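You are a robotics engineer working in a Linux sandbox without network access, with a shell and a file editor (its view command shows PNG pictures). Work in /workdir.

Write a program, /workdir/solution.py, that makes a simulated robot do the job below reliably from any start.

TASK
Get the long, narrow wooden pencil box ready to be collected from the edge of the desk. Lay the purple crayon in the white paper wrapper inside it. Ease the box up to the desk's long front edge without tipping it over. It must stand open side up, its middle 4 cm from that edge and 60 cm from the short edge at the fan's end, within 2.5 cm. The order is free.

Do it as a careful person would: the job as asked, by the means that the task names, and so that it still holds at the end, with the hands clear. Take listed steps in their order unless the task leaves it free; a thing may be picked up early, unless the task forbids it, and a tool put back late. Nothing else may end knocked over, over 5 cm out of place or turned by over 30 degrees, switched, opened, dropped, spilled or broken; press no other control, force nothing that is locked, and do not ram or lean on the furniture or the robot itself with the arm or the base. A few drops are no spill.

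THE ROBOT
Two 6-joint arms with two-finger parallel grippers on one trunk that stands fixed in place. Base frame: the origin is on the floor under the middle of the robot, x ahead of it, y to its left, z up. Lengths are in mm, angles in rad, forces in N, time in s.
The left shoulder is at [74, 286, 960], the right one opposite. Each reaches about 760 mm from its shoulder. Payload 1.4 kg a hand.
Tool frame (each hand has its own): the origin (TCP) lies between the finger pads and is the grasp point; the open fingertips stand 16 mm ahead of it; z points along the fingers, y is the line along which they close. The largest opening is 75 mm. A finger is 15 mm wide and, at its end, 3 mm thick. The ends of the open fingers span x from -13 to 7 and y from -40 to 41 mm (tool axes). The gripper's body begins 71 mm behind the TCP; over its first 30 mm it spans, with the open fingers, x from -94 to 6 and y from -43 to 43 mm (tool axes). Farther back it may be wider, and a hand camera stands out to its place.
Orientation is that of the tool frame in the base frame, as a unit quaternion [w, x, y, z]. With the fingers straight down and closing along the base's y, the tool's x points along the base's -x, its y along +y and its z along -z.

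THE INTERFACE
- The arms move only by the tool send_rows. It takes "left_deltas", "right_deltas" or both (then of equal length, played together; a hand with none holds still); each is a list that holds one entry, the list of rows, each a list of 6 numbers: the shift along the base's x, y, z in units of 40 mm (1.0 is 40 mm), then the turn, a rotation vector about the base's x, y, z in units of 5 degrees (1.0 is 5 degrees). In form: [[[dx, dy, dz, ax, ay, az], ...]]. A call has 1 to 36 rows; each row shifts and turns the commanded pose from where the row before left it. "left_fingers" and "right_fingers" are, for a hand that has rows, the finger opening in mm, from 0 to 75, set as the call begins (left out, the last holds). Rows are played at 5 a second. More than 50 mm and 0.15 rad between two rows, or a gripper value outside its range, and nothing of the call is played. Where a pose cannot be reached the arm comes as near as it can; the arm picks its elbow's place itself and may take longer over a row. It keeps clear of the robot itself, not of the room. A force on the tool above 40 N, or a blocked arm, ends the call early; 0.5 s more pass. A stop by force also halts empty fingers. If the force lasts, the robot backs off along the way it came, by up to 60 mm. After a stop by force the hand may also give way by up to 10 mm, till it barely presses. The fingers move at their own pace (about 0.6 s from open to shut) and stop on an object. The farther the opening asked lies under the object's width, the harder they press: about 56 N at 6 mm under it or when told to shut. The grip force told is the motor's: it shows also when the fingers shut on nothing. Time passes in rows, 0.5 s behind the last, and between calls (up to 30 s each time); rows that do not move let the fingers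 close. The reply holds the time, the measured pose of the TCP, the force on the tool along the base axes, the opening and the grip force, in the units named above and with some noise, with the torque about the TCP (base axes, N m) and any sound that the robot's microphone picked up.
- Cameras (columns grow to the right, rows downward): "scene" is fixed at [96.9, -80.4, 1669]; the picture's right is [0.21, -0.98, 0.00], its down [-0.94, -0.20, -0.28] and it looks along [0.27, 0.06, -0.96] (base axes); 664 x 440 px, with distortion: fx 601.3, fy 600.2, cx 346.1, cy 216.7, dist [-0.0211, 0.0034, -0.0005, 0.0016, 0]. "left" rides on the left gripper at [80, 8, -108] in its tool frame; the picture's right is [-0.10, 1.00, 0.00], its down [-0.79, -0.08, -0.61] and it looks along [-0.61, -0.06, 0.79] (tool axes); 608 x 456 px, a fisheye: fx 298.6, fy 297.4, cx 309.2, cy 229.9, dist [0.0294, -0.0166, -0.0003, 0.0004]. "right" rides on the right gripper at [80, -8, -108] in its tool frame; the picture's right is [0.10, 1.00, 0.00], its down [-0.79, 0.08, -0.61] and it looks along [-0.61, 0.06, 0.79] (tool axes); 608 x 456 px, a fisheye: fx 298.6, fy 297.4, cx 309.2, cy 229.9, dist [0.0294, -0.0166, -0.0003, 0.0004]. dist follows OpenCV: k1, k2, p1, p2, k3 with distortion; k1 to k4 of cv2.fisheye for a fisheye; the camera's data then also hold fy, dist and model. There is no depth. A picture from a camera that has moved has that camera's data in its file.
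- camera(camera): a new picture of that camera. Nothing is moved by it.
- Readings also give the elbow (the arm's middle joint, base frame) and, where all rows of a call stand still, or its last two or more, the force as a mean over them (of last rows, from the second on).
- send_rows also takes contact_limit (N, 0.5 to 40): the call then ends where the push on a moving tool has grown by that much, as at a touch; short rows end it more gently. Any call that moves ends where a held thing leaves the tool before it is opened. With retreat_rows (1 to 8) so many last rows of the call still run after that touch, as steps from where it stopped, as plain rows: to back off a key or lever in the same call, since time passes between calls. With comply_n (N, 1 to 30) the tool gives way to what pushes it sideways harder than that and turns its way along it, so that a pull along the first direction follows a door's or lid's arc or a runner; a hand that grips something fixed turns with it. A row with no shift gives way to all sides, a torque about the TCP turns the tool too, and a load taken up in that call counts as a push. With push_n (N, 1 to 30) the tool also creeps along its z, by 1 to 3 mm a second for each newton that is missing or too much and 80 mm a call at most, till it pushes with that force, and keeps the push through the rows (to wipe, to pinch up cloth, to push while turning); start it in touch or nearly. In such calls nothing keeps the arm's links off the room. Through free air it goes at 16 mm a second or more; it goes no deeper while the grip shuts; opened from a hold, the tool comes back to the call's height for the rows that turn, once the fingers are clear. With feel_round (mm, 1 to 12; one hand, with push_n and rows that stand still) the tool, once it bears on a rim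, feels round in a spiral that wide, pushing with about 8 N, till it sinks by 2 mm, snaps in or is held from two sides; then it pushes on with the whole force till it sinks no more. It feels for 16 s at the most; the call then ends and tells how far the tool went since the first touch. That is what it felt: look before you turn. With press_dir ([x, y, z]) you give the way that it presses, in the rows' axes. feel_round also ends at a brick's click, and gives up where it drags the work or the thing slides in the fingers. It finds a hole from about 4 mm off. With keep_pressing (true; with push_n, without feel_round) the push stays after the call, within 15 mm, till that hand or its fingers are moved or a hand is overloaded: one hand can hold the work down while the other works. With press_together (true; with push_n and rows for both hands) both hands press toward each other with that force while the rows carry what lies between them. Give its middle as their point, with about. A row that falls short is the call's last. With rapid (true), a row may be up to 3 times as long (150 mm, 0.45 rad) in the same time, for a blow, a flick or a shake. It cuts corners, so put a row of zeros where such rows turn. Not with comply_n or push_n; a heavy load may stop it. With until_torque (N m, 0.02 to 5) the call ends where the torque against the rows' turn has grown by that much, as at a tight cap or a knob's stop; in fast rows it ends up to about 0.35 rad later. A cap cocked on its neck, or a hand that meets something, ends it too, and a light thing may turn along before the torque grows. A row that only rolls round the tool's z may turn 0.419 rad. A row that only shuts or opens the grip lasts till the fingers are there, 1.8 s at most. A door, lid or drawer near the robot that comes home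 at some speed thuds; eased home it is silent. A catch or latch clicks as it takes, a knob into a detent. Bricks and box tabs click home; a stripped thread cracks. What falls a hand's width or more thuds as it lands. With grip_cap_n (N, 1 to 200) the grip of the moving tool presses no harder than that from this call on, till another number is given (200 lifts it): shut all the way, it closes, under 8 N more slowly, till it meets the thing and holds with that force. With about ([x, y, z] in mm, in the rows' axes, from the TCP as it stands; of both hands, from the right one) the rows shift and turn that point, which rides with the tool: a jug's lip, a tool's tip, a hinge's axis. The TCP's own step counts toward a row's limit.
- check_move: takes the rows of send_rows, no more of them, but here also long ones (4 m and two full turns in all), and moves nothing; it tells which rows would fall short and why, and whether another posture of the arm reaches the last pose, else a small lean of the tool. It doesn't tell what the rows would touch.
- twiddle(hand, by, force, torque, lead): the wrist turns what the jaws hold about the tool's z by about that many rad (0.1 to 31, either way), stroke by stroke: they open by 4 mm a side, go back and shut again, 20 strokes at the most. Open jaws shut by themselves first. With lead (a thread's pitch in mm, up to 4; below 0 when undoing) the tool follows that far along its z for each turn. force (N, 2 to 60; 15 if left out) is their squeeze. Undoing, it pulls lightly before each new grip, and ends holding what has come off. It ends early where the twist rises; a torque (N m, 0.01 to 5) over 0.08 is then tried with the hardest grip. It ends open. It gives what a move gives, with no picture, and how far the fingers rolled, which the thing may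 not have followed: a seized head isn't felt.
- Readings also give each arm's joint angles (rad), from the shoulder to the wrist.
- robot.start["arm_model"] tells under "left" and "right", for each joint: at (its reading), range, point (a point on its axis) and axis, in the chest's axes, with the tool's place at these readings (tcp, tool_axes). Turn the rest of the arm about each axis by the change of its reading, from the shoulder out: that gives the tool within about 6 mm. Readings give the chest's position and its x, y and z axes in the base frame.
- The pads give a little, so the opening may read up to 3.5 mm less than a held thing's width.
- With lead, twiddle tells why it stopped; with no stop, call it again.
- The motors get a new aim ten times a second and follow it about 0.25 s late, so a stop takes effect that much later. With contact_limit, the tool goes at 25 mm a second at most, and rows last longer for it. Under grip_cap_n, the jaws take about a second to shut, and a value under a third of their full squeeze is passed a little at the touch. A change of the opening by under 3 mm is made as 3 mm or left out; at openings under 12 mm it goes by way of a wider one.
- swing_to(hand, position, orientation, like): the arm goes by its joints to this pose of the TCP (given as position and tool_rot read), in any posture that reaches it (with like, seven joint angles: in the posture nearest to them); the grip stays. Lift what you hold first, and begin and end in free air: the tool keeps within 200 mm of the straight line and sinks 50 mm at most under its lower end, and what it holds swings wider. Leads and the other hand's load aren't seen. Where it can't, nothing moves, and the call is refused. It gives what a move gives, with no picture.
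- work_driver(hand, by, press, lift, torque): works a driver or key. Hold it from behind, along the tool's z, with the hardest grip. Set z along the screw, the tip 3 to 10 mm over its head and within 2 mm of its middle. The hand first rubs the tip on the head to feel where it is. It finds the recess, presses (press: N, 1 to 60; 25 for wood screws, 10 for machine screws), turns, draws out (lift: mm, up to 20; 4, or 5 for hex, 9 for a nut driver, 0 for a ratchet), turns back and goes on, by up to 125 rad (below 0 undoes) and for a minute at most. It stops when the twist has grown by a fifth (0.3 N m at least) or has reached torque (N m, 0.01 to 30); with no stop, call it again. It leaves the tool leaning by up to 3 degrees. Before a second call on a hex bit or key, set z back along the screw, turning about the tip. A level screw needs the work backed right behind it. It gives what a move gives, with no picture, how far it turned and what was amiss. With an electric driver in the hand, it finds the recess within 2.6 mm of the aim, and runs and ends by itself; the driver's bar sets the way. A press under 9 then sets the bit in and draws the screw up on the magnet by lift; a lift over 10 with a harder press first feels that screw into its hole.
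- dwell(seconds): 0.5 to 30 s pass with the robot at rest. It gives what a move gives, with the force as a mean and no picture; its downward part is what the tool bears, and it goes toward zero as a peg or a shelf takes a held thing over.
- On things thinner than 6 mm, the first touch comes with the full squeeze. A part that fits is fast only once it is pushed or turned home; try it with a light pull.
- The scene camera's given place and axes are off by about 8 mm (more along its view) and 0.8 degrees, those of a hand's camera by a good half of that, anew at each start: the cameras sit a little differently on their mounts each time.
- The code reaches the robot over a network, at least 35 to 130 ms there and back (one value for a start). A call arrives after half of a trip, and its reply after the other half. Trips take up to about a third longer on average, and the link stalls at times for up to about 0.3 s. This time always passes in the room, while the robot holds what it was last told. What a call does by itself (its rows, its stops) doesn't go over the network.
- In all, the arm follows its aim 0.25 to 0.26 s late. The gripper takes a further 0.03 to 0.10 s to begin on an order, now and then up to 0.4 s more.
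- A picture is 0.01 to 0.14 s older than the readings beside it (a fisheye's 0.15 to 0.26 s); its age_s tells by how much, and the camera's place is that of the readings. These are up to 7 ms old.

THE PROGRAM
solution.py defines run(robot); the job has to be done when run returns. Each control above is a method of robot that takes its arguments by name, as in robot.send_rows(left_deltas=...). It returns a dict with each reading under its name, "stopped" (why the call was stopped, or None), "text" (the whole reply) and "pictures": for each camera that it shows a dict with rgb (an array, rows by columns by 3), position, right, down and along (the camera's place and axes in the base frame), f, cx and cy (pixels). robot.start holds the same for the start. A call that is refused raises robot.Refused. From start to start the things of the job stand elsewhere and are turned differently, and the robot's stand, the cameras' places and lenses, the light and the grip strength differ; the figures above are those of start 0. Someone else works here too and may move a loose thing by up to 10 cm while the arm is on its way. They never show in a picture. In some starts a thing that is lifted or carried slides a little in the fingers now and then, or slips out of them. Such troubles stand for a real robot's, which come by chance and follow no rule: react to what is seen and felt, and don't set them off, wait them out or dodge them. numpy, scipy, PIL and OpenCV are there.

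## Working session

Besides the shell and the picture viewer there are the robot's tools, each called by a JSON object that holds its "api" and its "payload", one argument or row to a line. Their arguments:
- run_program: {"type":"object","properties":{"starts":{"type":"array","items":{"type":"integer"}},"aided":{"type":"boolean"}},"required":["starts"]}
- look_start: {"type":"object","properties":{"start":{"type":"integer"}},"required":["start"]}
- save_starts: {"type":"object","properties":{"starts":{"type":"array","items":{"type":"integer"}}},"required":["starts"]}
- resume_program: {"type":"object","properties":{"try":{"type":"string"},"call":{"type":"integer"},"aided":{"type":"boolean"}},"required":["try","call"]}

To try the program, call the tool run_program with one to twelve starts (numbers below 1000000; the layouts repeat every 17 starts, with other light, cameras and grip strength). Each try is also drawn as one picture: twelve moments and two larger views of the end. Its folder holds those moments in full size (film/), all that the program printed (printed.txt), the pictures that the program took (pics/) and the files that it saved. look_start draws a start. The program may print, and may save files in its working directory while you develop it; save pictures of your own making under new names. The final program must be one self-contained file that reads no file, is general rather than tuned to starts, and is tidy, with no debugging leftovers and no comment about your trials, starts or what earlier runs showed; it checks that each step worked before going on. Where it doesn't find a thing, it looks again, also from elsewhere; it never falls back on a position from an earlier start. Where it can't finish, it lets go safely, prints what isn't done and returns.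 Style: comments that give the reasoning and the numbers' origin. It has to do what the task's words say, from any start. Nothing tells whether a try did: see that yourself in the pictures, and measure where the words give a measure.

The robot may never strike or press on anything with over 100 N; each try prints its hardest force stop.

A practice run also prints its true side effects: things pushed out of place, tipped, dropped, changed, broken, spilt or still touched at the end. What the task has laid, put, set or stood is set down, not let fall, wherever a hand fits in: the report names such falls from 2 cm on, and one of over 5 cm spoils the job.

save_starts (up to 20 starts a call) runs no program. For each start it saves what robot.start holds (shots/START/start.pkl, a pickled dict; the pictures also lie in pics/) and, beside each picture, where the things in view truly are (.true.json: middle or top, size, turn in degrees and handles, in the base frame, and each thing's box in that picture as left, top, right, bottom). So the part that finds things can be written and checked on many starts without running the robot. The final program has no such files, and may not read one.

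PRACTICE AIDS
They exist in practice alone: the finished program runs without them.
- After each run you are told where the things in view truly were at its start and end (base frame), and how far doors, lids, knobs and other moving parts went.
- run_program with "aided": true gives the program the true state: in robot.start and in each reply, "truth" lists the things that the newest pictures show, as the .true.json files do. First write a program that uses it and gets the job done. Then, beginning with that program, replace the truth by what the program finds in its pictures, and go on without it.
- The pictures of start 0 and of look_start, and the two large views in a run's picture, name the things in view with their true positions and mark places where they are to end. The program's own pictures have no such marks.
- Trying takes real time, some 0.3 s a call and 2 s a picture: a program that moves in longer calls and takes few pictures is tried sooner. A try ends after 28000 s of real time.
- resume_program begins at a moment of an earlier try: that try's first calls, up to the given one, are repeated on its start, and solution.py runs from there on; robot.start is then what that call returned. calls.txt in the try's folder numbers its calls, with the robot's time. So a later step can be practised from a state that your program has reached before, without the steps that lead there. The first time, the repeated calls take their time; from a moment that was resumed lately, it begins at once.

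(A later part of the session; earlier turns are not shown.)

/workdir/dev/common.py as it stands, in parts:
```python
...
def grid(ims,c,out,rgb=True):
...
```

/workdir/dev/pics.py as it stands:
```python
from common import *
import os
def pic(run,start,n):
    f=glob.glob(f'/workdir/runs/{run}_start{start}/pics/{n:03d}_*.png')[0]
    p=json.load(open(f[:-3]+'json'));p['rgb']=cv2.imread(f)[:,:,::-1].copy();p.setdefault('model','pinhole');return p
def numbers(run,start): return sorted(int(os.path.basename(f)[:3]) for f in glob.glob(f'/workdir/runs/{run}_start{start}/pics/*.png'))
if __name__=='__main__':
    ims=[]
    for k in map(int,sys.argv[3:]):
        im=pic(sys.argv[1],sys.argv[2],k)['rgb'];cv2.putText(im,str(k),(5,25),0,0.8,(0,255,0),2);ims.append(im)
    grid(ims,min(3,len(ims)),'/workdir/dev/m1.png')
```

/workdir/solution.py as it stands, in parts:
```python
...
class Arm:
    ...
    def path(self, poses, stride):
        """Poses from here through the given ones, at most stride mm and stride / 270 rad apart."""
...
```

{"api": "run_program", "payload": {
  "starts": [1030,1031,1032,1033,1034,1035,1036,5002,70011,912345]
}}

```text
start 1030: the program ran to its end; ended at 163 s after 91 calls; force stops 0; side effects: none; picture: runs/030_start1030/film.png
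truly, at the start (base frame, mm): crayon middle [386.0, 34.0, 764.0], turned 132.0 degrees; pencil box top [301.0, 35.0, 764.0], turned 135.0 degrees; pencil box middle [301.0, 35.0, 775.0], turned 135.0 degrees; walnut desk top [354.0, 382.0, 760.0], turned 45.0 degrees; felt board eraser middle [400.0, 244.0, 776.0], turned 53.0 degrees; notepad middle [318.0, 332.0, 764.0], turned -43.0 degrees; winding key middle [444.0, 303.0, 796.0], turned to -0.0 degrees (shut 0.0, open 1440.0); music box lid middle [495.0, 353.0, 850.0], turned to -0.0 degrees (shut 0.0, open 100.0); music box middle [495.0, 353.0, 797.0], turned 45.0 degrees; reading record card middle [216.0, 435.0, 760.0], turned -45.0 degrees; coin middle [382.0, 438.0, 761.0], turned 45.0 degrees; coin middle [428.0, 449.0, 761.0], turned 75.0 degrees; coin middle [460.0, 488.0, 761.0], turned 105.0 degrees; tumbler middle [658.0, 276.0, 806.0], turned -45.0 degrees; ink pad middle [356.0, 540.0, 767.0], turned 45.0 degrees; rubber stamp middle [241.0, 566.0, 799.0], turned -33.0 degrees
truly, at the end (base frame, mm): crayon middle [302.0, -75.0, 768.0], turned 133.0 degrees; pencil box top [332.0, -107.0, 764.0], turned 135.0 degrees; pencil box middle [332.0, -107.0, 775.0], turned 135.0 degrees; walnut desk top [354.0, 382.0, 760.0], turned 45.0 degrees; reading record card middle [216.0, 435.0, 760.0], turned -45.0 degrees; ink pad middle [356.0, 540.0, 767.0], turned 45.0 degrees; coin middle [382.0, 438.0, 761.0], turned 45.0 degrees; notepad middle [318.0, 332.0, 764.0], turned -43.0 degrees; coin middle [428.0, 449.0, 761.0], turned 75.0 degrees; ink pad lid middle [410.0, 594.0, 772.0], turned to 180.0 degrees (shut 0.0, open 180.0); music box lid middle [495.0, 353.0, 850.0], turned to -0.0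 degrees (shut 0.0, open 100.0); coin middle [460.0, 488.0, 761.0], turned 105.0 degrees; winding key middle [444.0, 303.0, 796.0], turned to -0.0 degrees (shut 0.0, open 1440.0); money box lid middle [534.0, 590.0, 843.0], turned to -0.0 degrees (shut 0.0, open 110.0); music box middle [495.0, 353.0, 797.0], turned 45.0 degrees; felt board eraser middle [400.0, 244.0, 776.0], turned 53.0 degrees
truly, parts that move: winding key turns from 0 (shut) to 1440 (open) degrees: -0 at the start, -0 to -0 on the way, -0 at the end; music box lid turns from 0 (shut) to 100 (open) degrees: -0 at the start, -0 to -0 on the way, -0 at the end; dial turns from 0 (shut) to 355 (open) degrees: 0 at the start, 0 to 0 on the way, 0 at the end; ink pad lid turns from 0 (shut) to 180 (open) degrees: 180 at the start, 180 to 180 on the way, 180 at the end; money box lid turns from 0 (shut) to 110 (open) degrees: -0 at the start, -0 to -0 on the way, -0 at the end
Done: the crayon lies in the box, and the box stands at its place by the edge.

start 1031: the program ran to its end; ended at 214 s after 123 calls; force stops 0; side effects: none; picture: runs/030_start1031/film.png
truly, at the start (base frame, mm): crayon middle [313.0, 71.0, 764.0], turned -103.0 degrees; pencil box top [460.0, 20.0, 764.0], turned 135.0 degrees; pencil box middle [460.0, 20.0, 775.0], turned 135.0 degrees; walnut desk top [424.0, 382.0, 760.0], turned 45.0 degrees; felt board eraser middle [470.0, 244.0, 776.0], turned 53.0 degrees; notepad middle [389.0, 332.0, 764.0], turned -43.0 degrees; winding key middle [515.0, 303.0, 796.0], turned to -0.0 degrees (shut 0.0, open 1440.0); reading record card middle [286.0, 435.0, 760.0], turned -45.0 degrees; music box lid middle [565.0, 353.0, 850.0], turned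 to -0.0 degrees (shut 0.0, open 100.0); music box middle [566.0, 353.0, 797.0], turned 45.0 degrees
truly, at the end (base frame, mm): crayon middle [382.0, -116.0, 768.0], turned -45.0 degrees; pencil box top [406.0, -111.0, 764.0], turned 134.0 degrees; pencil box middle [406.0, -111.0, 775.0], turned 134.0 degrees; walnut desk top [424.0, 382.0, 760.0], turned 45.0 degrees; rubber stamp middle [311.0, 566.0, 799.0], turned -33.0 degrees; reading record card middle [286.0, 435.0, 760.0], turned -45.0 degrees; coloured pencil middle [188.0, 563.0, 763.0], turned -135.0 degrees; dial middle [283.0, 693.0, 808.0], turned to 0.0 degrees (shut 0.0, open 355.0); ink pad middle [427.0, 540.0, 767.0], turned 45.0 degrees; notepad middle [389.0, 332.0, 764.0], turned -43.0 degrees; coloured pencil middle [135.0, 630.0, 763.0], turned -138.0 degrees; coin middle [453.0, 438.0, 761.0], turned 45.0 degrees; reading timer middle [283.0, 693.0, 777.0], turned -45.0 degrees; coin middle [499.0, 449.0, 761.0], turned 75.0 degrees; ink pad lid middle [481.0, 594.0, 772.0], turned to 180.0 degrees (shut 0.0, open 180.0); music box lid middle [565.0, 353.0, 850.0], turned to -0.0 degrees (shut 0.0, open 100.0)
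truly, parts that move: winding key turns from 0 (shut) to 1440 (open) degrees: -0 at the start, -0 to -0 on the way, -0 at the end; music box lid turns from 0 (shut) to 100 (open) degrees: -0 at the start, -0 to -0 on the way, -0 at the end; dial turns from 0 (shut) to 355 (open) degrees: 0 at the start, 0 to 0 on the way, 0 at the end; ink pad lid turns from 0 (shut) to 180 (open) degrees: 180 at the start, 180 to 180 on the way, 180 at the end
Done: the crayon lies in the box, and the box stands at its place by the edge.

start 1032: the program ran to its end; ended at 166 s after 97 calls; force stops 0; side effects: none; picture: runs/030_start1032/film.png
truly, at the start (base frame, mm): crayon middle [277.0, 319.0, 764.0], turned 172.0 degrees; pencil box top [355.0, 31.0, 764.0], turned 135.0 degrees; pencil box middle [355.0, 31.0, 775.0], turned 135.0 degrees; walnut desk top [354.0, 452.0, 760.0], turned 45.0 degrees; felt board eraser middle [400.0, 315.0, 776.0], turned 53.0 degrees; notepad middle [318.0, 403.0, 764.0], turned -43.0 degrees; winding key middle [444.0, 373.0, 796.0], turned to -0.0 degrees (shut 0.0, open 1440.0); music box lid middle [495.0, 424.0, 850.0], turned to -0.0 degrees (shut 0.0, open 100.0); music box middle [495.0, 424.0, 797.0], turned 45.0 degrees; reading record card middle [216.0, 506.0, 760.0], turned -45.0 degrees; coin middle [382.0, 509.0, 761.0], turned 45.0 degrees
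truly, at the end (base frame, mm): crayon middle [335.0, -8.0, 768.0], turned 131.0 degrees; pencil box top [343.0, -39.0, 764.0], turned 133.0 degrees; pencil box middle [343.0, -39.0, 775.0], turned 133.0 degrees; walnut desk top [354.0, 452.0, 760.0], turned 45.0 degrees; reading record card middle [216.0, 506.0, 760.0], turned -45.0 degrees; notepad middle [318.0, 403.0, 764.0], turned -43.0 degrees; coin middle [382.0, 509.0, 761.0], turned 45.0 degrees; ink pad middle [357.0, 611.0, 767.0], turned 45.0 degrees; music box lid middle [495.0, 424.0, 850.0], turned to -0.0 degrees (shut 0.0, open 100.0); winding key middle [444.0, 373.0, 796.0], turned to -0.0 degrees (shut 0.0, open 1440.0); coloured pencil middle [118.0, 634.0, 763.0], turned -135.0 degrees; felt board eraser middle [400.0, 315.0, 776.0], turned 53.0 degrees; ink pad lid middle [410.0, 664.0, 772.0], turned to 180.0 degrees (shut 0.0, open 180.0); music box middle [495.0, 424.0, 797.0], turned 45.0 degrees; money box lid middle [534.0, 661.0, 843.0], turned to -0.0 degrees (shut 0.0, open 110.0); money box middle [538.0, 665.0, 800.0], turned 45.0 degrees
truly, parts that move: winding key turns from 0 (shut) to 1440 (open) degrees: -0 at the start, -0 to -0 on the way, -0 at the end; music box lid turns from 0 (shut) to 100 (open) degrees: -0 at the start, -0 to -0 on the way, -0 at the end; ink pad lid turns from 0 (shut) to 180 (open) degrees: 180 at the start, 180 to 180 on the way, 180 at the end; dial turns from 0 (shut) to 355 (open) degrees: 0 at the start, 0 to 0 on the way, 0 at the end; money box lid turns from 0 (shut) to 110 (open) degrees: -0 at the start, -0 to -0 on the way, -0 at the end
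Done: the crayon lies in the box, and the box stands at its place by the edge.

start 1033: the program ran to its end; ended at 162 s after 88 calls; force stops 0; side effects: none; picture: runs/030_start1033/film.png
truly, at the start (base frame, mm): crayon middle [484.0, 78.0, 764.0], turned -50.0 degrees; pencil box top [429.0, -79.0, 764.0], turned 135.0 degrees; pencil box middle [429.0, -79.0, 775.0], turned 135.0 degrees; walnut desk top [389.0, 346.0, 760.0], turned 45.0 degrees; rubber stamp middle [276.0, 530.0, 799.0], turned -33.0 degrees; reading record card middle [251.0, 399.0, 760.0], turned -45.0 degrees; ink pad middle [392.0, 505.0, 767.0], turned 45.0 degrees; coin middle [417.0, 403.0, 761.0], turned 45.0 degrees; notepad middle [354.0, 297.0, 764.0], turned -43.0 degrees; coloured pencil middle [153.0, 527.0, 763.0], turned -135.0 degrees; dial middle [248.0, 658.0, 808.0], turned to 0.0 degrees (shut 0.0, open 355.0); coin middle [463.0, 414.0, 761.0], turned 75.0 degrees; ink pad lid middle [445.0, 558.0, 772.0], turned to 180.0 degrees (shut 0.0, open 180.0); coloured pencil middle [139.0, 577.0, 763.0], turned -127.0 degrees; music box lid middle [530.0, 318.0, 850.0], turned to -0.0 degrees (shut 0.0, open 100.0); reading timer middle [248.0, 658.0, 777.0], turned -45.0 degrees
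truly, at the end (base frame, mm): crayon middle [333.0, -139.0, 768.0], turned -45.0 degrees; pencil box top [369.0, -145.0, 764.0], turned 135.0 degrees; pencil box middle [369.0, -145.0, 775.0], turned 135.0 degrees; walnut desk top [389.0, 346.0, 760.0], turned 45.0 degrees; rubber stamp middle [276.0, 530.0, 799.0], turned -33.0 degrees; reading record card middle [251.0, 399.0, 760.0], turned -45.0 degrees; coloured pencil middle [153.0, 527.0, 763.0], turned -135.0 degrees; dial middle [248.0, 658.0, 808.0], turned to 0.0 degrees (shut 0.0, open 355.0); ink pad middle [392.0, 505.0, 767.0], turned 45.0 degrees; coin middle [417.0, 403.0, 761.0], turned 45.0 degrees; coloured pencil middle [100.0, 595.0, 763.0], turned -138.0 degrees; ink pad lid middle [445.0, 558.0, 772.0], turned to 180.0 degrees (shut 0.0, open 180.0); notepad middle [354.0, 297.0, 764.0], turned -43.0 degrees; coin middle [463.0, 414.0, 761.0], turned 75.0 degrees; coin middle [495.0, 452.0, 761.0], turned 105.0 degrees; sponge middle [347.0, 728.0, 776.0]
truly, parts that move: dial turns from 0 (shut) to 355 (open) degrees: 0 at the start, 0 to 0 on the way, 0 at the end; ink pad lid turns from 0 (shut) to 180 (open) degrees: 180 at the start, 180 to 180 on the way, 180 at the end; music box lid turns from 0 (shut) to 100 (open) degrees: -0 at the start, -0 to -0 on the way, -0 at the end; winding key turns from 0 (shut) to 1440 (open) degrees: -0 at the start, -0 to -0 on the way, -0 at the end
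Done: the crayon lies in the box, and the box stands at its place by the edge.

start 1034: the program ran to its end; ended at 156 s after 86 calls; force stops 0; side effects: none; picture: runs/030_start1034/film.png
truly, at the start (base frame, mm): crayon middle [361.0, 136.0, 764.0], turned 137.0 degrees; pencil box top [389.0, -40.0, 764.0], turned 135.0 degrees; pencil box middle [389.0, -40.0, 775.0], turned 135.0 degrees; walnut desk top [354.0, 382.0, 760.0], turned 45.0 degrees; felt board eraser middle [400.0, 244.0, 776.0], turned 53.0 degrees; winding key middle [444.0, 303.0, 796.0], turned to -0.0 degrees (shut 0.0, open 1440.0); notepad middle [318.0, 332.0, 764.0], turned -43.0 degrees; music box lid middle [495.0, 353.0, 850.0], turned to -0.0 degrees (shut 0.0, open 100.0); music box middle [495.0, 353.0, 797.0], turned 45.0 degrees; coin middle [382.0, 438.0, 761.0], turned 45.0 degrees; reading record card middle [216.0, 435.0, 760.0], turned -45.0 degrees; coin middle [428.0, 449.0, 761.0], turned 75.0 degrees; tumbler middle [658.0, 276.0, 806.0], turned -45.0 degrees
truly, at the end (base frame, mm): crayon middle [310.0, -104.0, 768.0], turned 134.0 degrees; pencil box top [338.0, -114.0, 764.0], turned 134.0 degrees; pencil box middle [338.0, -114.0, 775.0], turned 134.0 degrees; walnut desk top [354.0, 382.0, 760.0], turned 45.0 degrees; reading record card middle [216.0, 435.0, 760.0], turned -45.0 degrees; ink pad middle [356.0, 540.0, 767.0], turned 45.0 degrees; coin middle [382.0, 438.0, 761.0], turned 45.0 degrees; notepad middle [318.0, 332.0, 764.0], turned -43.0 degrees; music box lid middle [495.0, 353.0, 850.0], turned to -0.0 degrees (shut 0.0, open 100.0); ink pad lid middle [410.0, 594.0, 772.0], turned to 180.0 degrees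 (shut 0.0, open 180.0); winding key middle [444.0, 303.0, 796.0], turned to -0.0 degrees (shut 0.0, open 1440.0); music box middle [495.0, 353.0, 797.0], turned 45.0 degrees; money box lid middle [534.0, 590.0, 843.0], turned to -0.0 degrees (shut 0.0, open 110.0); felt board eraser middle [400.0, 244.0, 776.0], turned 53.0 degrees; coloured pencil middle [446.0, 730.0, 828.0], turned 134.0 degrees; money box middle [538.0, 594.0, 800.0], turned 45.0 degrees
truly, parts that move: winding key turns from 0 (shut) to 1440 (open) degrees: -0 at the start, -0 to -0 on the way, -0 at the end; music box lid turns from 0 (shut) to 100 (open) degrees: -0 at the start, -0 to -0 on the way, -0 at the end; ink pad lid turns from 0 (shut) to 180 (open) degrees: 180 at the start, 180 to 180 on the way, 180 at the end; dial turns from 0 (shut) to 355 (open) degrees: 0 at the start, 0 to 0 on the way, 0 at the end; money box lid turns from 0 (shut) to 110 (open) degrees: -0 at the start, -0 to -0 on the way, -0 at the end
Done: the crayon lies in the box, and the box stands at its place by the edge.

start 1035: the program ran to its end; ended at 160 s after 93 calls; force stops 0; side effects: none; picture: runs/030_start1035/film.png
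truly, at the start (base frame, mm): crayon middle [488.0, 100.0, 764.0], turned -50.0 degrees; pencil box top [411.0, -72.0, 764.0], turned 135.0 degrees; pencil box middle [411.0, -72.0, 775.0], turned 135.0 degrees; walnut desk top [389.0, 346.0, 760.0], turned 45.0 degrees; rubber stamp middle [276.0, 530.0, 799.0], turned -33.0 degrees; reading record card middle [251.0, 399.0, 760.0], turned -45.0 degrees; ink pad middle [392.0, 505.0, 767.0], turned 45.0 degrees; coin middle [417.0, 403.0, 761.0], turned 45.0 degrees; coloured pencil middle [153.0, 527.0, 763.0], turned -135.0 degrees; notepad middle [354.0, 297.0, 764.0], turned -43.0 degrees; dial middle [248.0, 658.0, 808.0], turned to 0.0 degrees (shut 0.0, open 355.0); coin middle [463.0, 414.0, 761.0], turned 75.0 degrees; ink pad lid middle [445.0, 558.0, 772.0], turned to 180.0 degrees (shut 0.0, open 180.0); coloured pencil middle [139.0, 577.0, 763.0], turned -127.0 degrees; reading timer middle [248.0, 658.0, 777.0], turned -45.0 degrees; coin middle [495.0, 452.0, 761.0], turned 105.0 degrees
truly, at the end (base frame, mm): crayon middle [339.0, -137.0, 768.0], turned -46.0 degrees; pencil box top [370.0, -147.0, 764.0], turned 134.0 degrees; pencil box middle [370.0, -147.0, 775.0], turned 134.0 degrees; walnut desk top [389.0, 346.0, 760.0], turned 45.0 degrees; reading record card middle [251.0, 399.0, 760.0], turned -45.0 degrees; ink pad middle [392.0, 505.0, 767.0], turned 45.0 degrees; coin middle [417.0, 403.0, 761.0], turned 45.0 degrees; ink pad lid middle [445.0, 558.0, 772.0], turned to 180.0 degrees (shut 0.0, open 180.0); notepad middle [354.0, 297.0, 764.0], turned -43.0 degrees; coin middle [463.0, 414.0, 761.0], turned 75.0 degrees; coin middle [495.0, 452.0, 761.0], turned 105.0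 degrees; music box lid middle [530.0, 318.0, 850.0], turned to -0.0 degrees (shut 0.0, open 100.0); coloured pencil middle [481.0, 694.0, 828.0], turned 134.0 degrees; money box lid middle [569.0, 555.0, 843.0], turned to -0.0 degrees (shut 0.0, open 110.0); coloured pencil middle [487.0, 701.0, 828.0], turned 135.0 degrees; winding key middle [480.0, 267.0, 796.0], turned to -0.0 degrees (shut 0.0, open 1440.0)
truly, parts that move: dial turns from 0 (shut) to 355 (open) degrees: 0 at the start, 0 to 0 on the way, 0 at the end; ink pad lid turns from 0 (shut) to 180 (open) degrees: 180 at the start, 180 to 180 on the way, 180 at the end; winding key turns from 0 (shut) to 1440 (open) degrees: -0 at the start, -0 to -0 on the way, -0 at the end; music box lid turns from 0 (shut) to 100 (open) degrees: -0 at the start, -0 to -0 on the way, -0 at the end; money box lid turns from 0 (shut) to 110 (open) degrees: -0 at the start, -0 to -0 on the way, -0 at the end
Done: the crayon lies in the box, and the box stands at its place by the edge.

start 1036: the program ran to its end; ended at 173 s after 103 calls; force stops 0; side effects: none; picture: runs/030_start1036/film.png
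truly, at the start (base frame, mm): crayon middle [303.0, 39.0, 764.0], turned -74.0 degrees; pencil box top [431.0, 56.0, 764.0], turned 135.0 degrees; pencil box middle [431.0, 56.0, 775.0], turned 135.0 degrees; walnut desk top [354.0, 382.0, 760.0], turned 45.0 degrees; felt board eraser middle [400.0, 244.0, 776.0], turned 53.0 degrees; winding key middle [444.0, 303.0, 796.0], turned to -0.0 degrees (shut 0.0, open 1440.0); notepad middle [318.0, 332.0, 764.0], turned -43.0 degrees; music box lid middle [495.0, 353.0, 850.0], turned to -0.0 degrees (shut 0.0, open 100.0); music box middle [495.0, 353.0, 797.0], turned 45.0 degrees; reading record card middle [216.0, 435.0, 760.0], turned -45.0 degrees; coin middle [382.0, 438.0, 761.0], turned 45.0 degrees; coin middle [428.0, 449.0, 761.0], turned 75.0 degrees; tumbler middle [658.0, 276.0, 806.0], turned -45.0 degrees
truly, at the end (base frame, mm): crayon middle [330.0, -90.0, 768.0], turned -47.0 degrees; pencil box top [345.0, -113.0, 764.0], turned 134.0 degrees; pencil box middle [345.0, -113.0, 775.0], turned 134.0 degrees; walnut desk top [354.0, 382.0, 760.0], turned 45.0 degrees; rubber stamp middle [241.0, 566.0, 799.0], turned -33.0 degrees; reading record card middle [216.0, 435.0, 760.0], turned -45.0 degrees; ink pad middle [356.0, 540.0, 767.0], turned 45.0 degrees; coin middle [382.0, 438.0, 761.0], turned 45.0 degrees; notepad middle [318.0, 332.0, 764.0], turned -43.0 degrees; ink pad lid middle [410.0, 594.0, 772.0], turned to 180.0 degrees (shut 0.0, open 180.0); coin middle [428.0, 449.0, 761.0], turned 75.0 degrees; music box lid middle [495.0, 353.0, 850.0], turned to -0.0 degrees (shut 0.0, open 100.0); coin middle [460.0, 488.0, 761.0], turned 105.0 degrees; winding key middle [444.0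, 303.0, 796.0], turned to -0.0 degrees (shut 0.0, open 1440.0); money box lid middle [534.0, 590.0, 843.0], turned to -0.0 degrees (shut 0.0, open 110.0); music box middle [495.0, 353.0, 797.0], turned 45.0 degrees
truly, parts that move: winding key turns from 0 (shut) to 1440 (open) degrees: -0 at the start, -0 to -0 on the way, -0 at the end; music box lid turns from 0 (shut) to 100 (open) degrees: -0 at the start, -0 to -0 on the way, -0 at the end; ink pad lid turns from 0 (shut) to 180 (open) degrees: 180 at the start, 180 to 180 on the way, 180 at the end; money box lid turns from 0 (shut) to 110 (open) degrees: -0 at the start, -0 to -0 on the way, -0 at the end; dial turns from 0 (shut) to 355 (open) degrees: 0 at the start, 0 to 0 on the way, 0 at the end
Done: the crayon lies in the box, and the box stands at its place by the edge.

start 5002: the program ran to its end; ended at 172 s after 98 calls; force stops 0; side effects: none; picture: runs/030_start5002/film.png
truly, at the start (base frame, mm): crayon middle [279.0, 259.0, 764.0], turned 4.0 degrees; pencil box top [372.0, 93.0, 764.0], turned 135.0 degrees; pencil box middle [372.0, 93.0, 775.0], turned 135.0 degrees; walnut desk top [389.0, 417.0, 760.0], turned 45.0 degrees; felt board eraser middle [435.0, 279.0, 776.0], turned 53.0 degrees; notepad middle [354.0, 368.0, 764.0], turned -43.0 degrees; winding key middle [480.0, 338.0, 796.0], turned to -0.0 degrees (shut 0.0, open 1440.0); music box lid middle [530.0, 388.0, 850.0], turned to -0.0 degrees (shut 0.0, open 100.0); reading record card middle [251.0, 470.0, 760.0], turned -45.0 degrees; music box middle [530.0, 389.0, 797.0], turned 45.0 degrees; coin middle [417.0, 474.0, 761.0], turned 45.0 degrees; coin middle [463.0, 484.0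, 761.0], turned 75.0 degrees; coin middle [495.0, 523.0, 761.0], turned 105.0 degrees; ink pad middle [392.0, 576.0, 767.0], turned 45.0 degrees; rubber stamp middle [276.0, 601.0, 799.0], turned -33.0 degrees
truly, at the end (base frame, mm): crayon middle [343.0, -70.0, 768.0], turned -46.0 degrees; pencil box top [376.0, -74.0, 764.0], turned 134.0 degrees; pencil box middle [376.0, -74.0, 775.0], turned 134.0 degrees; walnut desk top [389.0, 417.0, 760.0], turned 45.0 degrees; reading record card middle [251.0, 470.0, 760.0], turned -45.0 degrees; notepad middle [354.0, 368.0, 764.0], turned -43.0 degrees; coloured pencil middle [153.0, 598.0, 763.0], turned -135.0 degrees; ink pad middle [392.0, 576.0, 767.0], turned 45.0 degrees; coin middle [417.0, 474.0, 761.0], turned 45.0 degrees; coin middle [463.0, 484.0, 761.0], turned 75.0 degrees; music box lid middle [530.0, 388.0, 850.0], turned to -0.0 degrees (shut 0.0, open 100.0); winding key middle [480.0, 338.0, 796.0], turned to -0.0 degrees (shut 0.0, open 1440.0); ink pad lid middle [445.0, 629.0, 772.0], turned to 180.0 degrees (shut 0.0, open 180.0); coin middle [495.0, 523.0, 761.0], turned 105.0 degrees; felt board eraser middle [435.0, 279.0, 776.0], turned 53.0 degrees; music box middle [530.0, 389.0, 797.0], turned 45.0 degrees
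truly, parts that move: winding key turns from 0 (shut) to 1440 (open) degrees: -0 at the start, -0 to -0 on the way, -0 at the end; music box lid turns from 0 (shut) to 100 (open) degrees: -0 at the start, -0 to -0 on the way, -0 at the end; dial turns from 0 (shut) to 355 (open) degrees: 0 at the start, 0 to 0 on the way, 0 at the end; ink pad lid turns from 0 (shut) to 180 (open) degrees: 180 at the start, 180 to 180 on the way, 180 at the end
Done: the crayon lies in the box, and the box stands at its place by the edge.

start 70011: the program ran to its end; ended at 193 s after 105 calls; force stops 0; side effects: none; picture: runs/030_start70011/film.png
truly, at the start (base frame, mm): crayon middle [192.0, 182.0, 764.0], turned 124.0 degrees; pencil box top [356.0, 47.0, 764.0], turned 135.0 degrees; pencil box middle [356.0, 47.0, 775.0], turned 135.0 degrees; walnut desk top [318.0, 417.0, 760.0], turned 45.0 degrees; felt board eraser middle [364.0, 279.0, 776.0], turned 53.0 degrees; winding key middle [409.0, 338.0, 796.0], turned to -0.0 degrees (shut 0.0, open 1440.0); music box lid middle [459.0, 388.0, 850.0], turned to -0.0 degrees (shut 0.0, open 100.0); notepad middle [283.0, 368.0, 764.0], turned -43.0 degrees; music box middle [460.0, 389.0, 797.0], turned 45.0 degrees; coin middle [347.0, 474.0, 761.0], turned 45.0 degrees; tumbler middle [622.0, 311.0, 806.0], turned -45.0 degrees; reading record card middle [180.0, 470.0, 760.0], turned -45.0 degrees; coin middle [393.0, 484.0, 761.0], turned 75.0 degrees
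truly, at the end (base frame, mm): crayon middle [317.0, -113.0, 768.0], turned 131.0 degrees; pencil box top [307.0, -73.0, 764.0], turned 133.0 degrees; pencil box middle [307.0, -73.0, 775.0], turned 133.0 degrees; walnut desk top [318.0, 417.0, 760.0], turned 45.0 degrees; coin middle [347.0, 474.0, 761.0], turned 45.0 degrees; notepad middle [283.0, 368.0, 764.0], turned -43.0 degrees; music box lid middle [459.0, 388.0, 850.0], turned to -0.0 degrees (shut 0.0, open 100.0); ink pad middle [321.0, 576.0, 767.0], turned 45.0 degrees; coin middle [393.0, 484.0, 761.0], turned 75.0 degrees; winding key middle [409.0, 338.0, 796.0], turned to -0.0 degrees (shut 0.0, open 1440.0); coin middle [424.0, 523.0, 761.0], turned 105.0 degrees; music box middle [460.0, 389.0, 797.0], turned 45.0 degrees; felt board eraser middle [364.0, 279.0, 776.0], turned 53.0 degrees; money box middle [502.0, 629.0, 800.0], turned 45.0 degrees; water jug middle [658.0, 474.0, 865.0], turned 45.0 degrees
truly, parts that move: winding key turns from 0 (shut) to 1440 (open) degrees: -0 at the start, -0 to -0 on the way, -0 at the end; music box lid turns from 0 (shut) to 100 (open) degrees: -0 at the start, -0 to -0 on the way, -0 at the end; ink pad lid turns from 0 (shut) to 180 (open) degrees: 180 at the start, 180 to 180 on the way, 180 at the end
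Done: the crayon lies in the box, and the box stands at its place by the edge.

start 912345: the program ran to its end; ended at 170 s after 99 calls; force stops 0; side effects: none; picture: runs/030_start912345/film.png
truly, at the start (base frame, mm): crayon middle [318.0, 194.0, 764.0], turned 76.0 degrees; pencil box top [398.0, -53.0, 764.0], turned 135.0 degrees; pencil box middle [398.0, -53.0, 775.0], turned 135.0 degrees; walnut desk top [389.0, 346.0, 760.0], turned 45.0 degrees; felt board eraser middle [435.0, 209.0, 776.0], turned 53.0 degrees; notepad middle [354.0, 297.0, 764.0], turned -43.0 degrees; winding key middle [480.0, 267.0, 796.0], turned to -0.0 degrees (shut 0.0, open 1440.0); music box lid middle [530.0, 318.0, 850.0], turned to -0.0 degrees (shut 0.0, open 100.0); reading record card middle [251.0, 399.0, 760.0], turned -45.0 degrees; music box middle [530.0, 318.0, 797.0], turned 45.0 degrees; coin middle [417.0, 403.0, 761.0], turned 45.0 degrees
truly, at the end (base frame, mm): crayon middle [338.0, -147.0, 768.0], turned -46.0 degrees; pencil box top [372.0, -151.0, 764.0], turned 134.0 degrees; pencil box middle [372.0, -151.0, 775.0], turned 134.0 degrees; walnut desk top [389.0, 346.0, 760.0], turned 45.0 degrees; rubber stamp middle [276.0, 530.0, 799.0], turned -33.0 degrees; reading record card middle [251.0, 399.0, 760.0], turned -45.0 degrees; coloured pencil middle [153.0, 527.0, 763.0], turned -135.0 degrees; ink pad middle [392.0, 505.0, 767.0], turned 45.0 degrees; coloured pencil middle [139.0, 577.0, 763.0], turned -127.0 degrees; coin middle [417.0, 403.0, 761.0], turned 45.0 degrees; ink pad lid middle [445.0, 558.0, 772.0], turned to 180.0 degrees (shut 0.0, open 180.0); notepad middle [354.0, 297.0, 764.0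], turned -43.0 degrees; coin middle [463.0, 414.0, 761.0], turned 75.0 degrees; music box lid middle [530.0, 318.0, 850.0], turned to -0.0 degrees (shut 0.0, open 100.0); money box lid middle [569.0, 555.0, 843.0], turned to -0.0 degrees (shut 0.0, open 110.0); winding key middle [480.0, 267.0, 796.0], turned to -0.0 degrees (shut 0.0, open 1440.0)
truly, parts that move: winding key turns from 0 (shut) to 1440 (open) degrees: -0 at the start, -0 to -0 on the way, -0 at the end; music box lid turns from 0 (shut) to 100 (open) degrees: -0 at the start, -0 to -0 on the way, -0 at the end; ink pad lid turns from 0 (shut) to 180 (open) degrees: 180 at the start, 180 to 180 on the way, 180 at the end; dial turns from 0 (shut) to 355 (open) degrees: 0 at the start, 0 to 0 on the way, 0 at the end; money box lid turns from 0 (shut) to 110 (open) degrees: -0 at the start, -0 to -0 on the way, -0 at the end
Done: the crayon lies in the box, and the box stands at its place by the edge.
```

```bash
cd /workdir && python - <<'E'
import numpy as np
ends={733:((820,220),(463,-118),(445,-82),89),532:((318,417),(297,-64),(275,-46),134),
1020:((389,346),(371,-148),(335,-142),135),1021:((354,382),(336,-112),(299,-103),134),1022:((820,220),(462,-117),(463,-82),89),1023:((424,382),(413,-106),(380,-104),134),1024:((389,417),(378,-72),(350,-73),134),1025:((318,417),(301,-69),(272,-59),134),1026:((389,346),(369,-143),(335,-135),135),1027:((318,417),(300,-71),(264,-65),134),1028:((389,346),(374,-148),(343,-136),134),1029:((389,346),(368,-141),(342,-130),134),
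1030:((354,382),(332,-107),(302,-75),135),1031:((424,382),(406,-111),(382,-116),134),1032:((354,452),(343,-39),(335,-8),133),1033:((389,346),(369,-145),(333,-139),135),1034:((354,382),(338,-114),(310,-104),134),1035:((389,346),(370,-147),(339,-137),134),1036:((354,382),(345,-113),(330,-90),134),5002:((389,417),(376,-74),(343,-70),134),70011:((318,417),(307,-73),(317,-113),133),912345:((389,346),(372,-151),(338,-147),134)}
G={(318,417):(304,-78),(354,382):(340,-113),(354,452):(340,-43),(389,346):(375,-149),(389,417):(375,-78),(424,382):(410,-113),(820,220):(460,-120)}
off=[]
for s,(d,b,c,h) in ends.items():
    a=np.radians(h);F=np.array([[np.cos(a),np.sin(a)],[-np.sin(a),np.cos(a)]])
    e=np.array(b)-G[d];off.append(np.linalg.norm(e));l=F@(np.array(c)-b)
    print(s,'layout',s%17,'box off %.1f'%off[-1],'crayon inside',abs(l[0])<50 and abs(l[1])<23.5)
print(len(off),min(off),max(off),len({s%17 for s in ends}))
E
grep -l Setback runs/029_*/printed.txt runs/030_*/printed.txt; cmp solution.py runs/030_start912345/solution.py && echo "solution.py is the tested file"; grep -n "open(\|truth\[\|pickle\|imwrite" solution.py
cd dev && python - <<'E'
from tin import *
ims=[]
for st in (733,1021,1025,1027):
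    fs=sorted(glob.glob(f'/workdir/runs/029_start{st}/pics/*_scene.png'))
    for f in (fs[2],fs[3],fs[-1]):
        im=cv2.imread(f)[:,:,::-1].copy();cv2.putText(im,f'{st} {os.path.basename(f)[:3]}',(5,25),0,0.8,(0,255,0),2);ims.append(cv2.resize(im,None,fx=0.7,fy=0.7,interpolation=cv2.INTER_AREA))
grid(ims,3,'m1.png')
E
```

```text
733 layout 2 box off 3.6 crayon inside True
532 layout 5 box off 15.7 crayon inside True
1020 layout 0 box off 4.1 crayon inside True
1021 layout 1 box off 4.1 crayon inside True
1022 layout 2 box off 3.6 crayon inside True
1023 layout 3 box off 7.6 crayon inside True
1024 layout 4 box off 6.7 crayon inside True
1025 layout 5 box off 9.5 crayon inside True
1026 layout 6 box off 8.5 crayon inside True
1027 layout 7 box off 8.1 crayon inside True
1028 layout 8 box off 1.4 crayon inside True
1029 layout 9 box off 10.6 crayon inside True
1030 layout 10 box off 10.0 crayon inside True
1031 layout 11 box off 4.5 crayon inside True
1032 layout 12 box off 5.0 crayon inside True
1033 layout 13 box off 7.2 crayon inside True
1034 layout 14 box off 2.2 crayon inside True
1035 layout 15 box off 5.4 crayon inside True
1036 layout 16 box off 5.0 crayon inside True
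5002 layout 4 box off 4.1 crayon inside True
70011 layout 5 box off 5.8 crayon inside True
912345 layout 6 box off 3.6 crayon inside True
22 1.4142135623730951 15.652475842498529 17
runs/029_start1021/printed.txt
runs/029_start1025/printed.txt
runs/029_start1027/printed.txt
runs/029_start733/printed.txt
solution.py is the tested file
```

View /workdir/dev/m1.png

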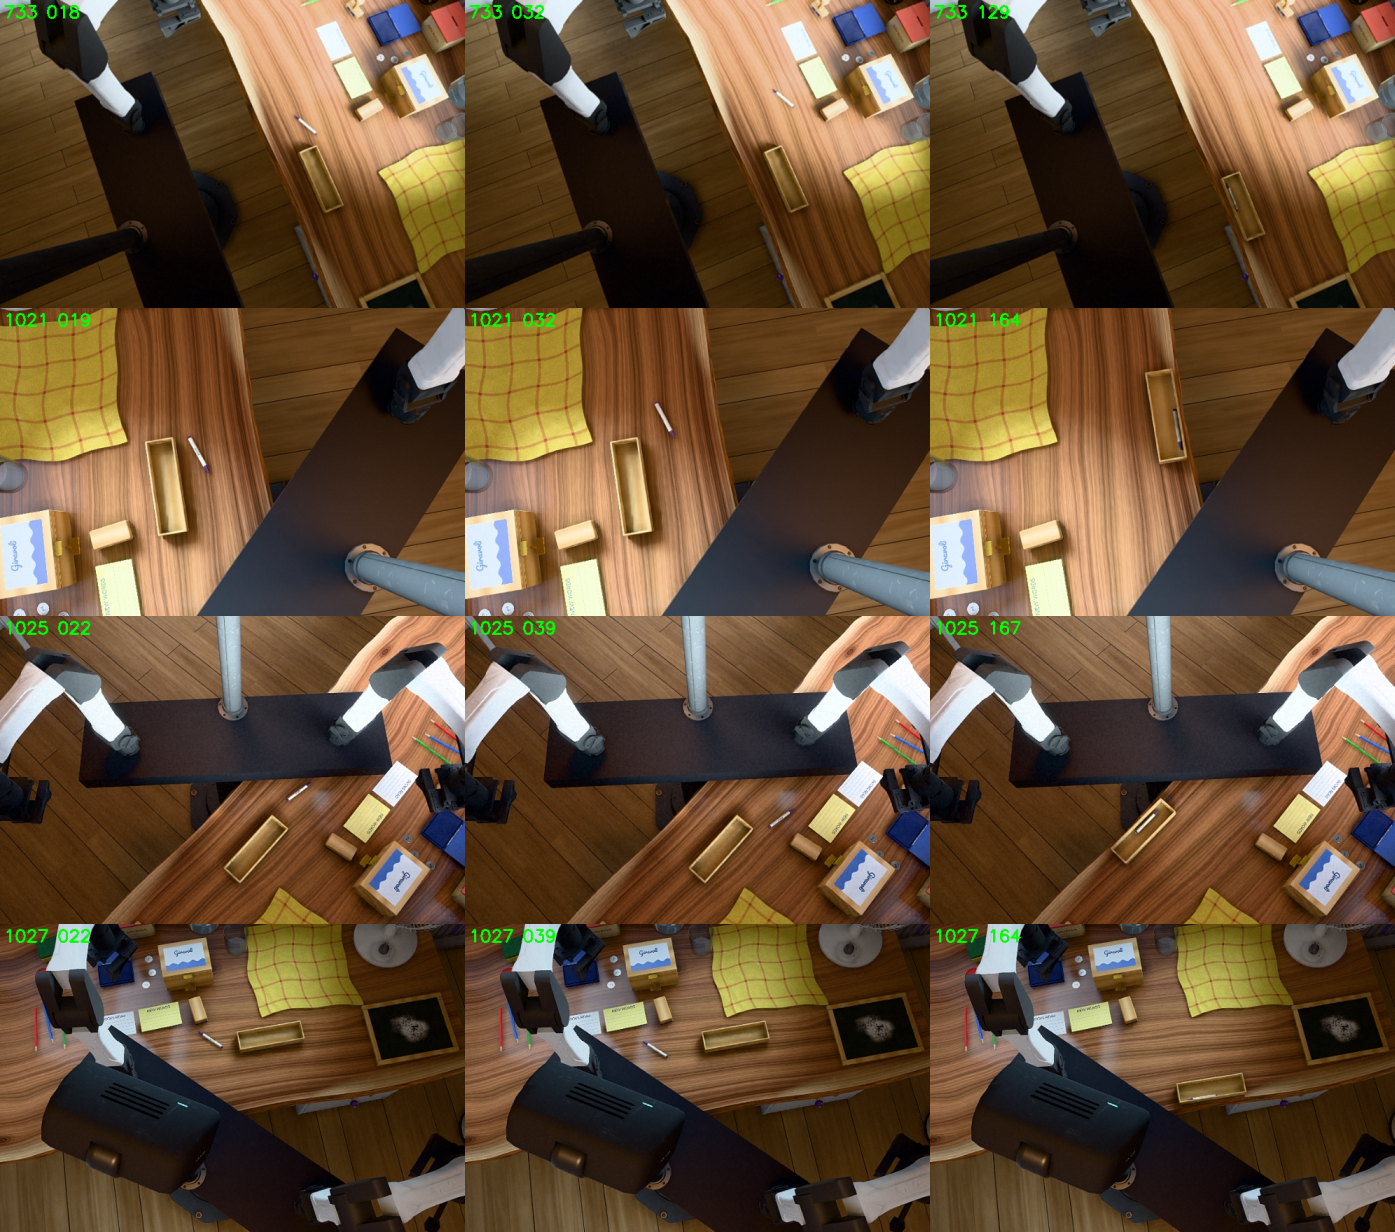

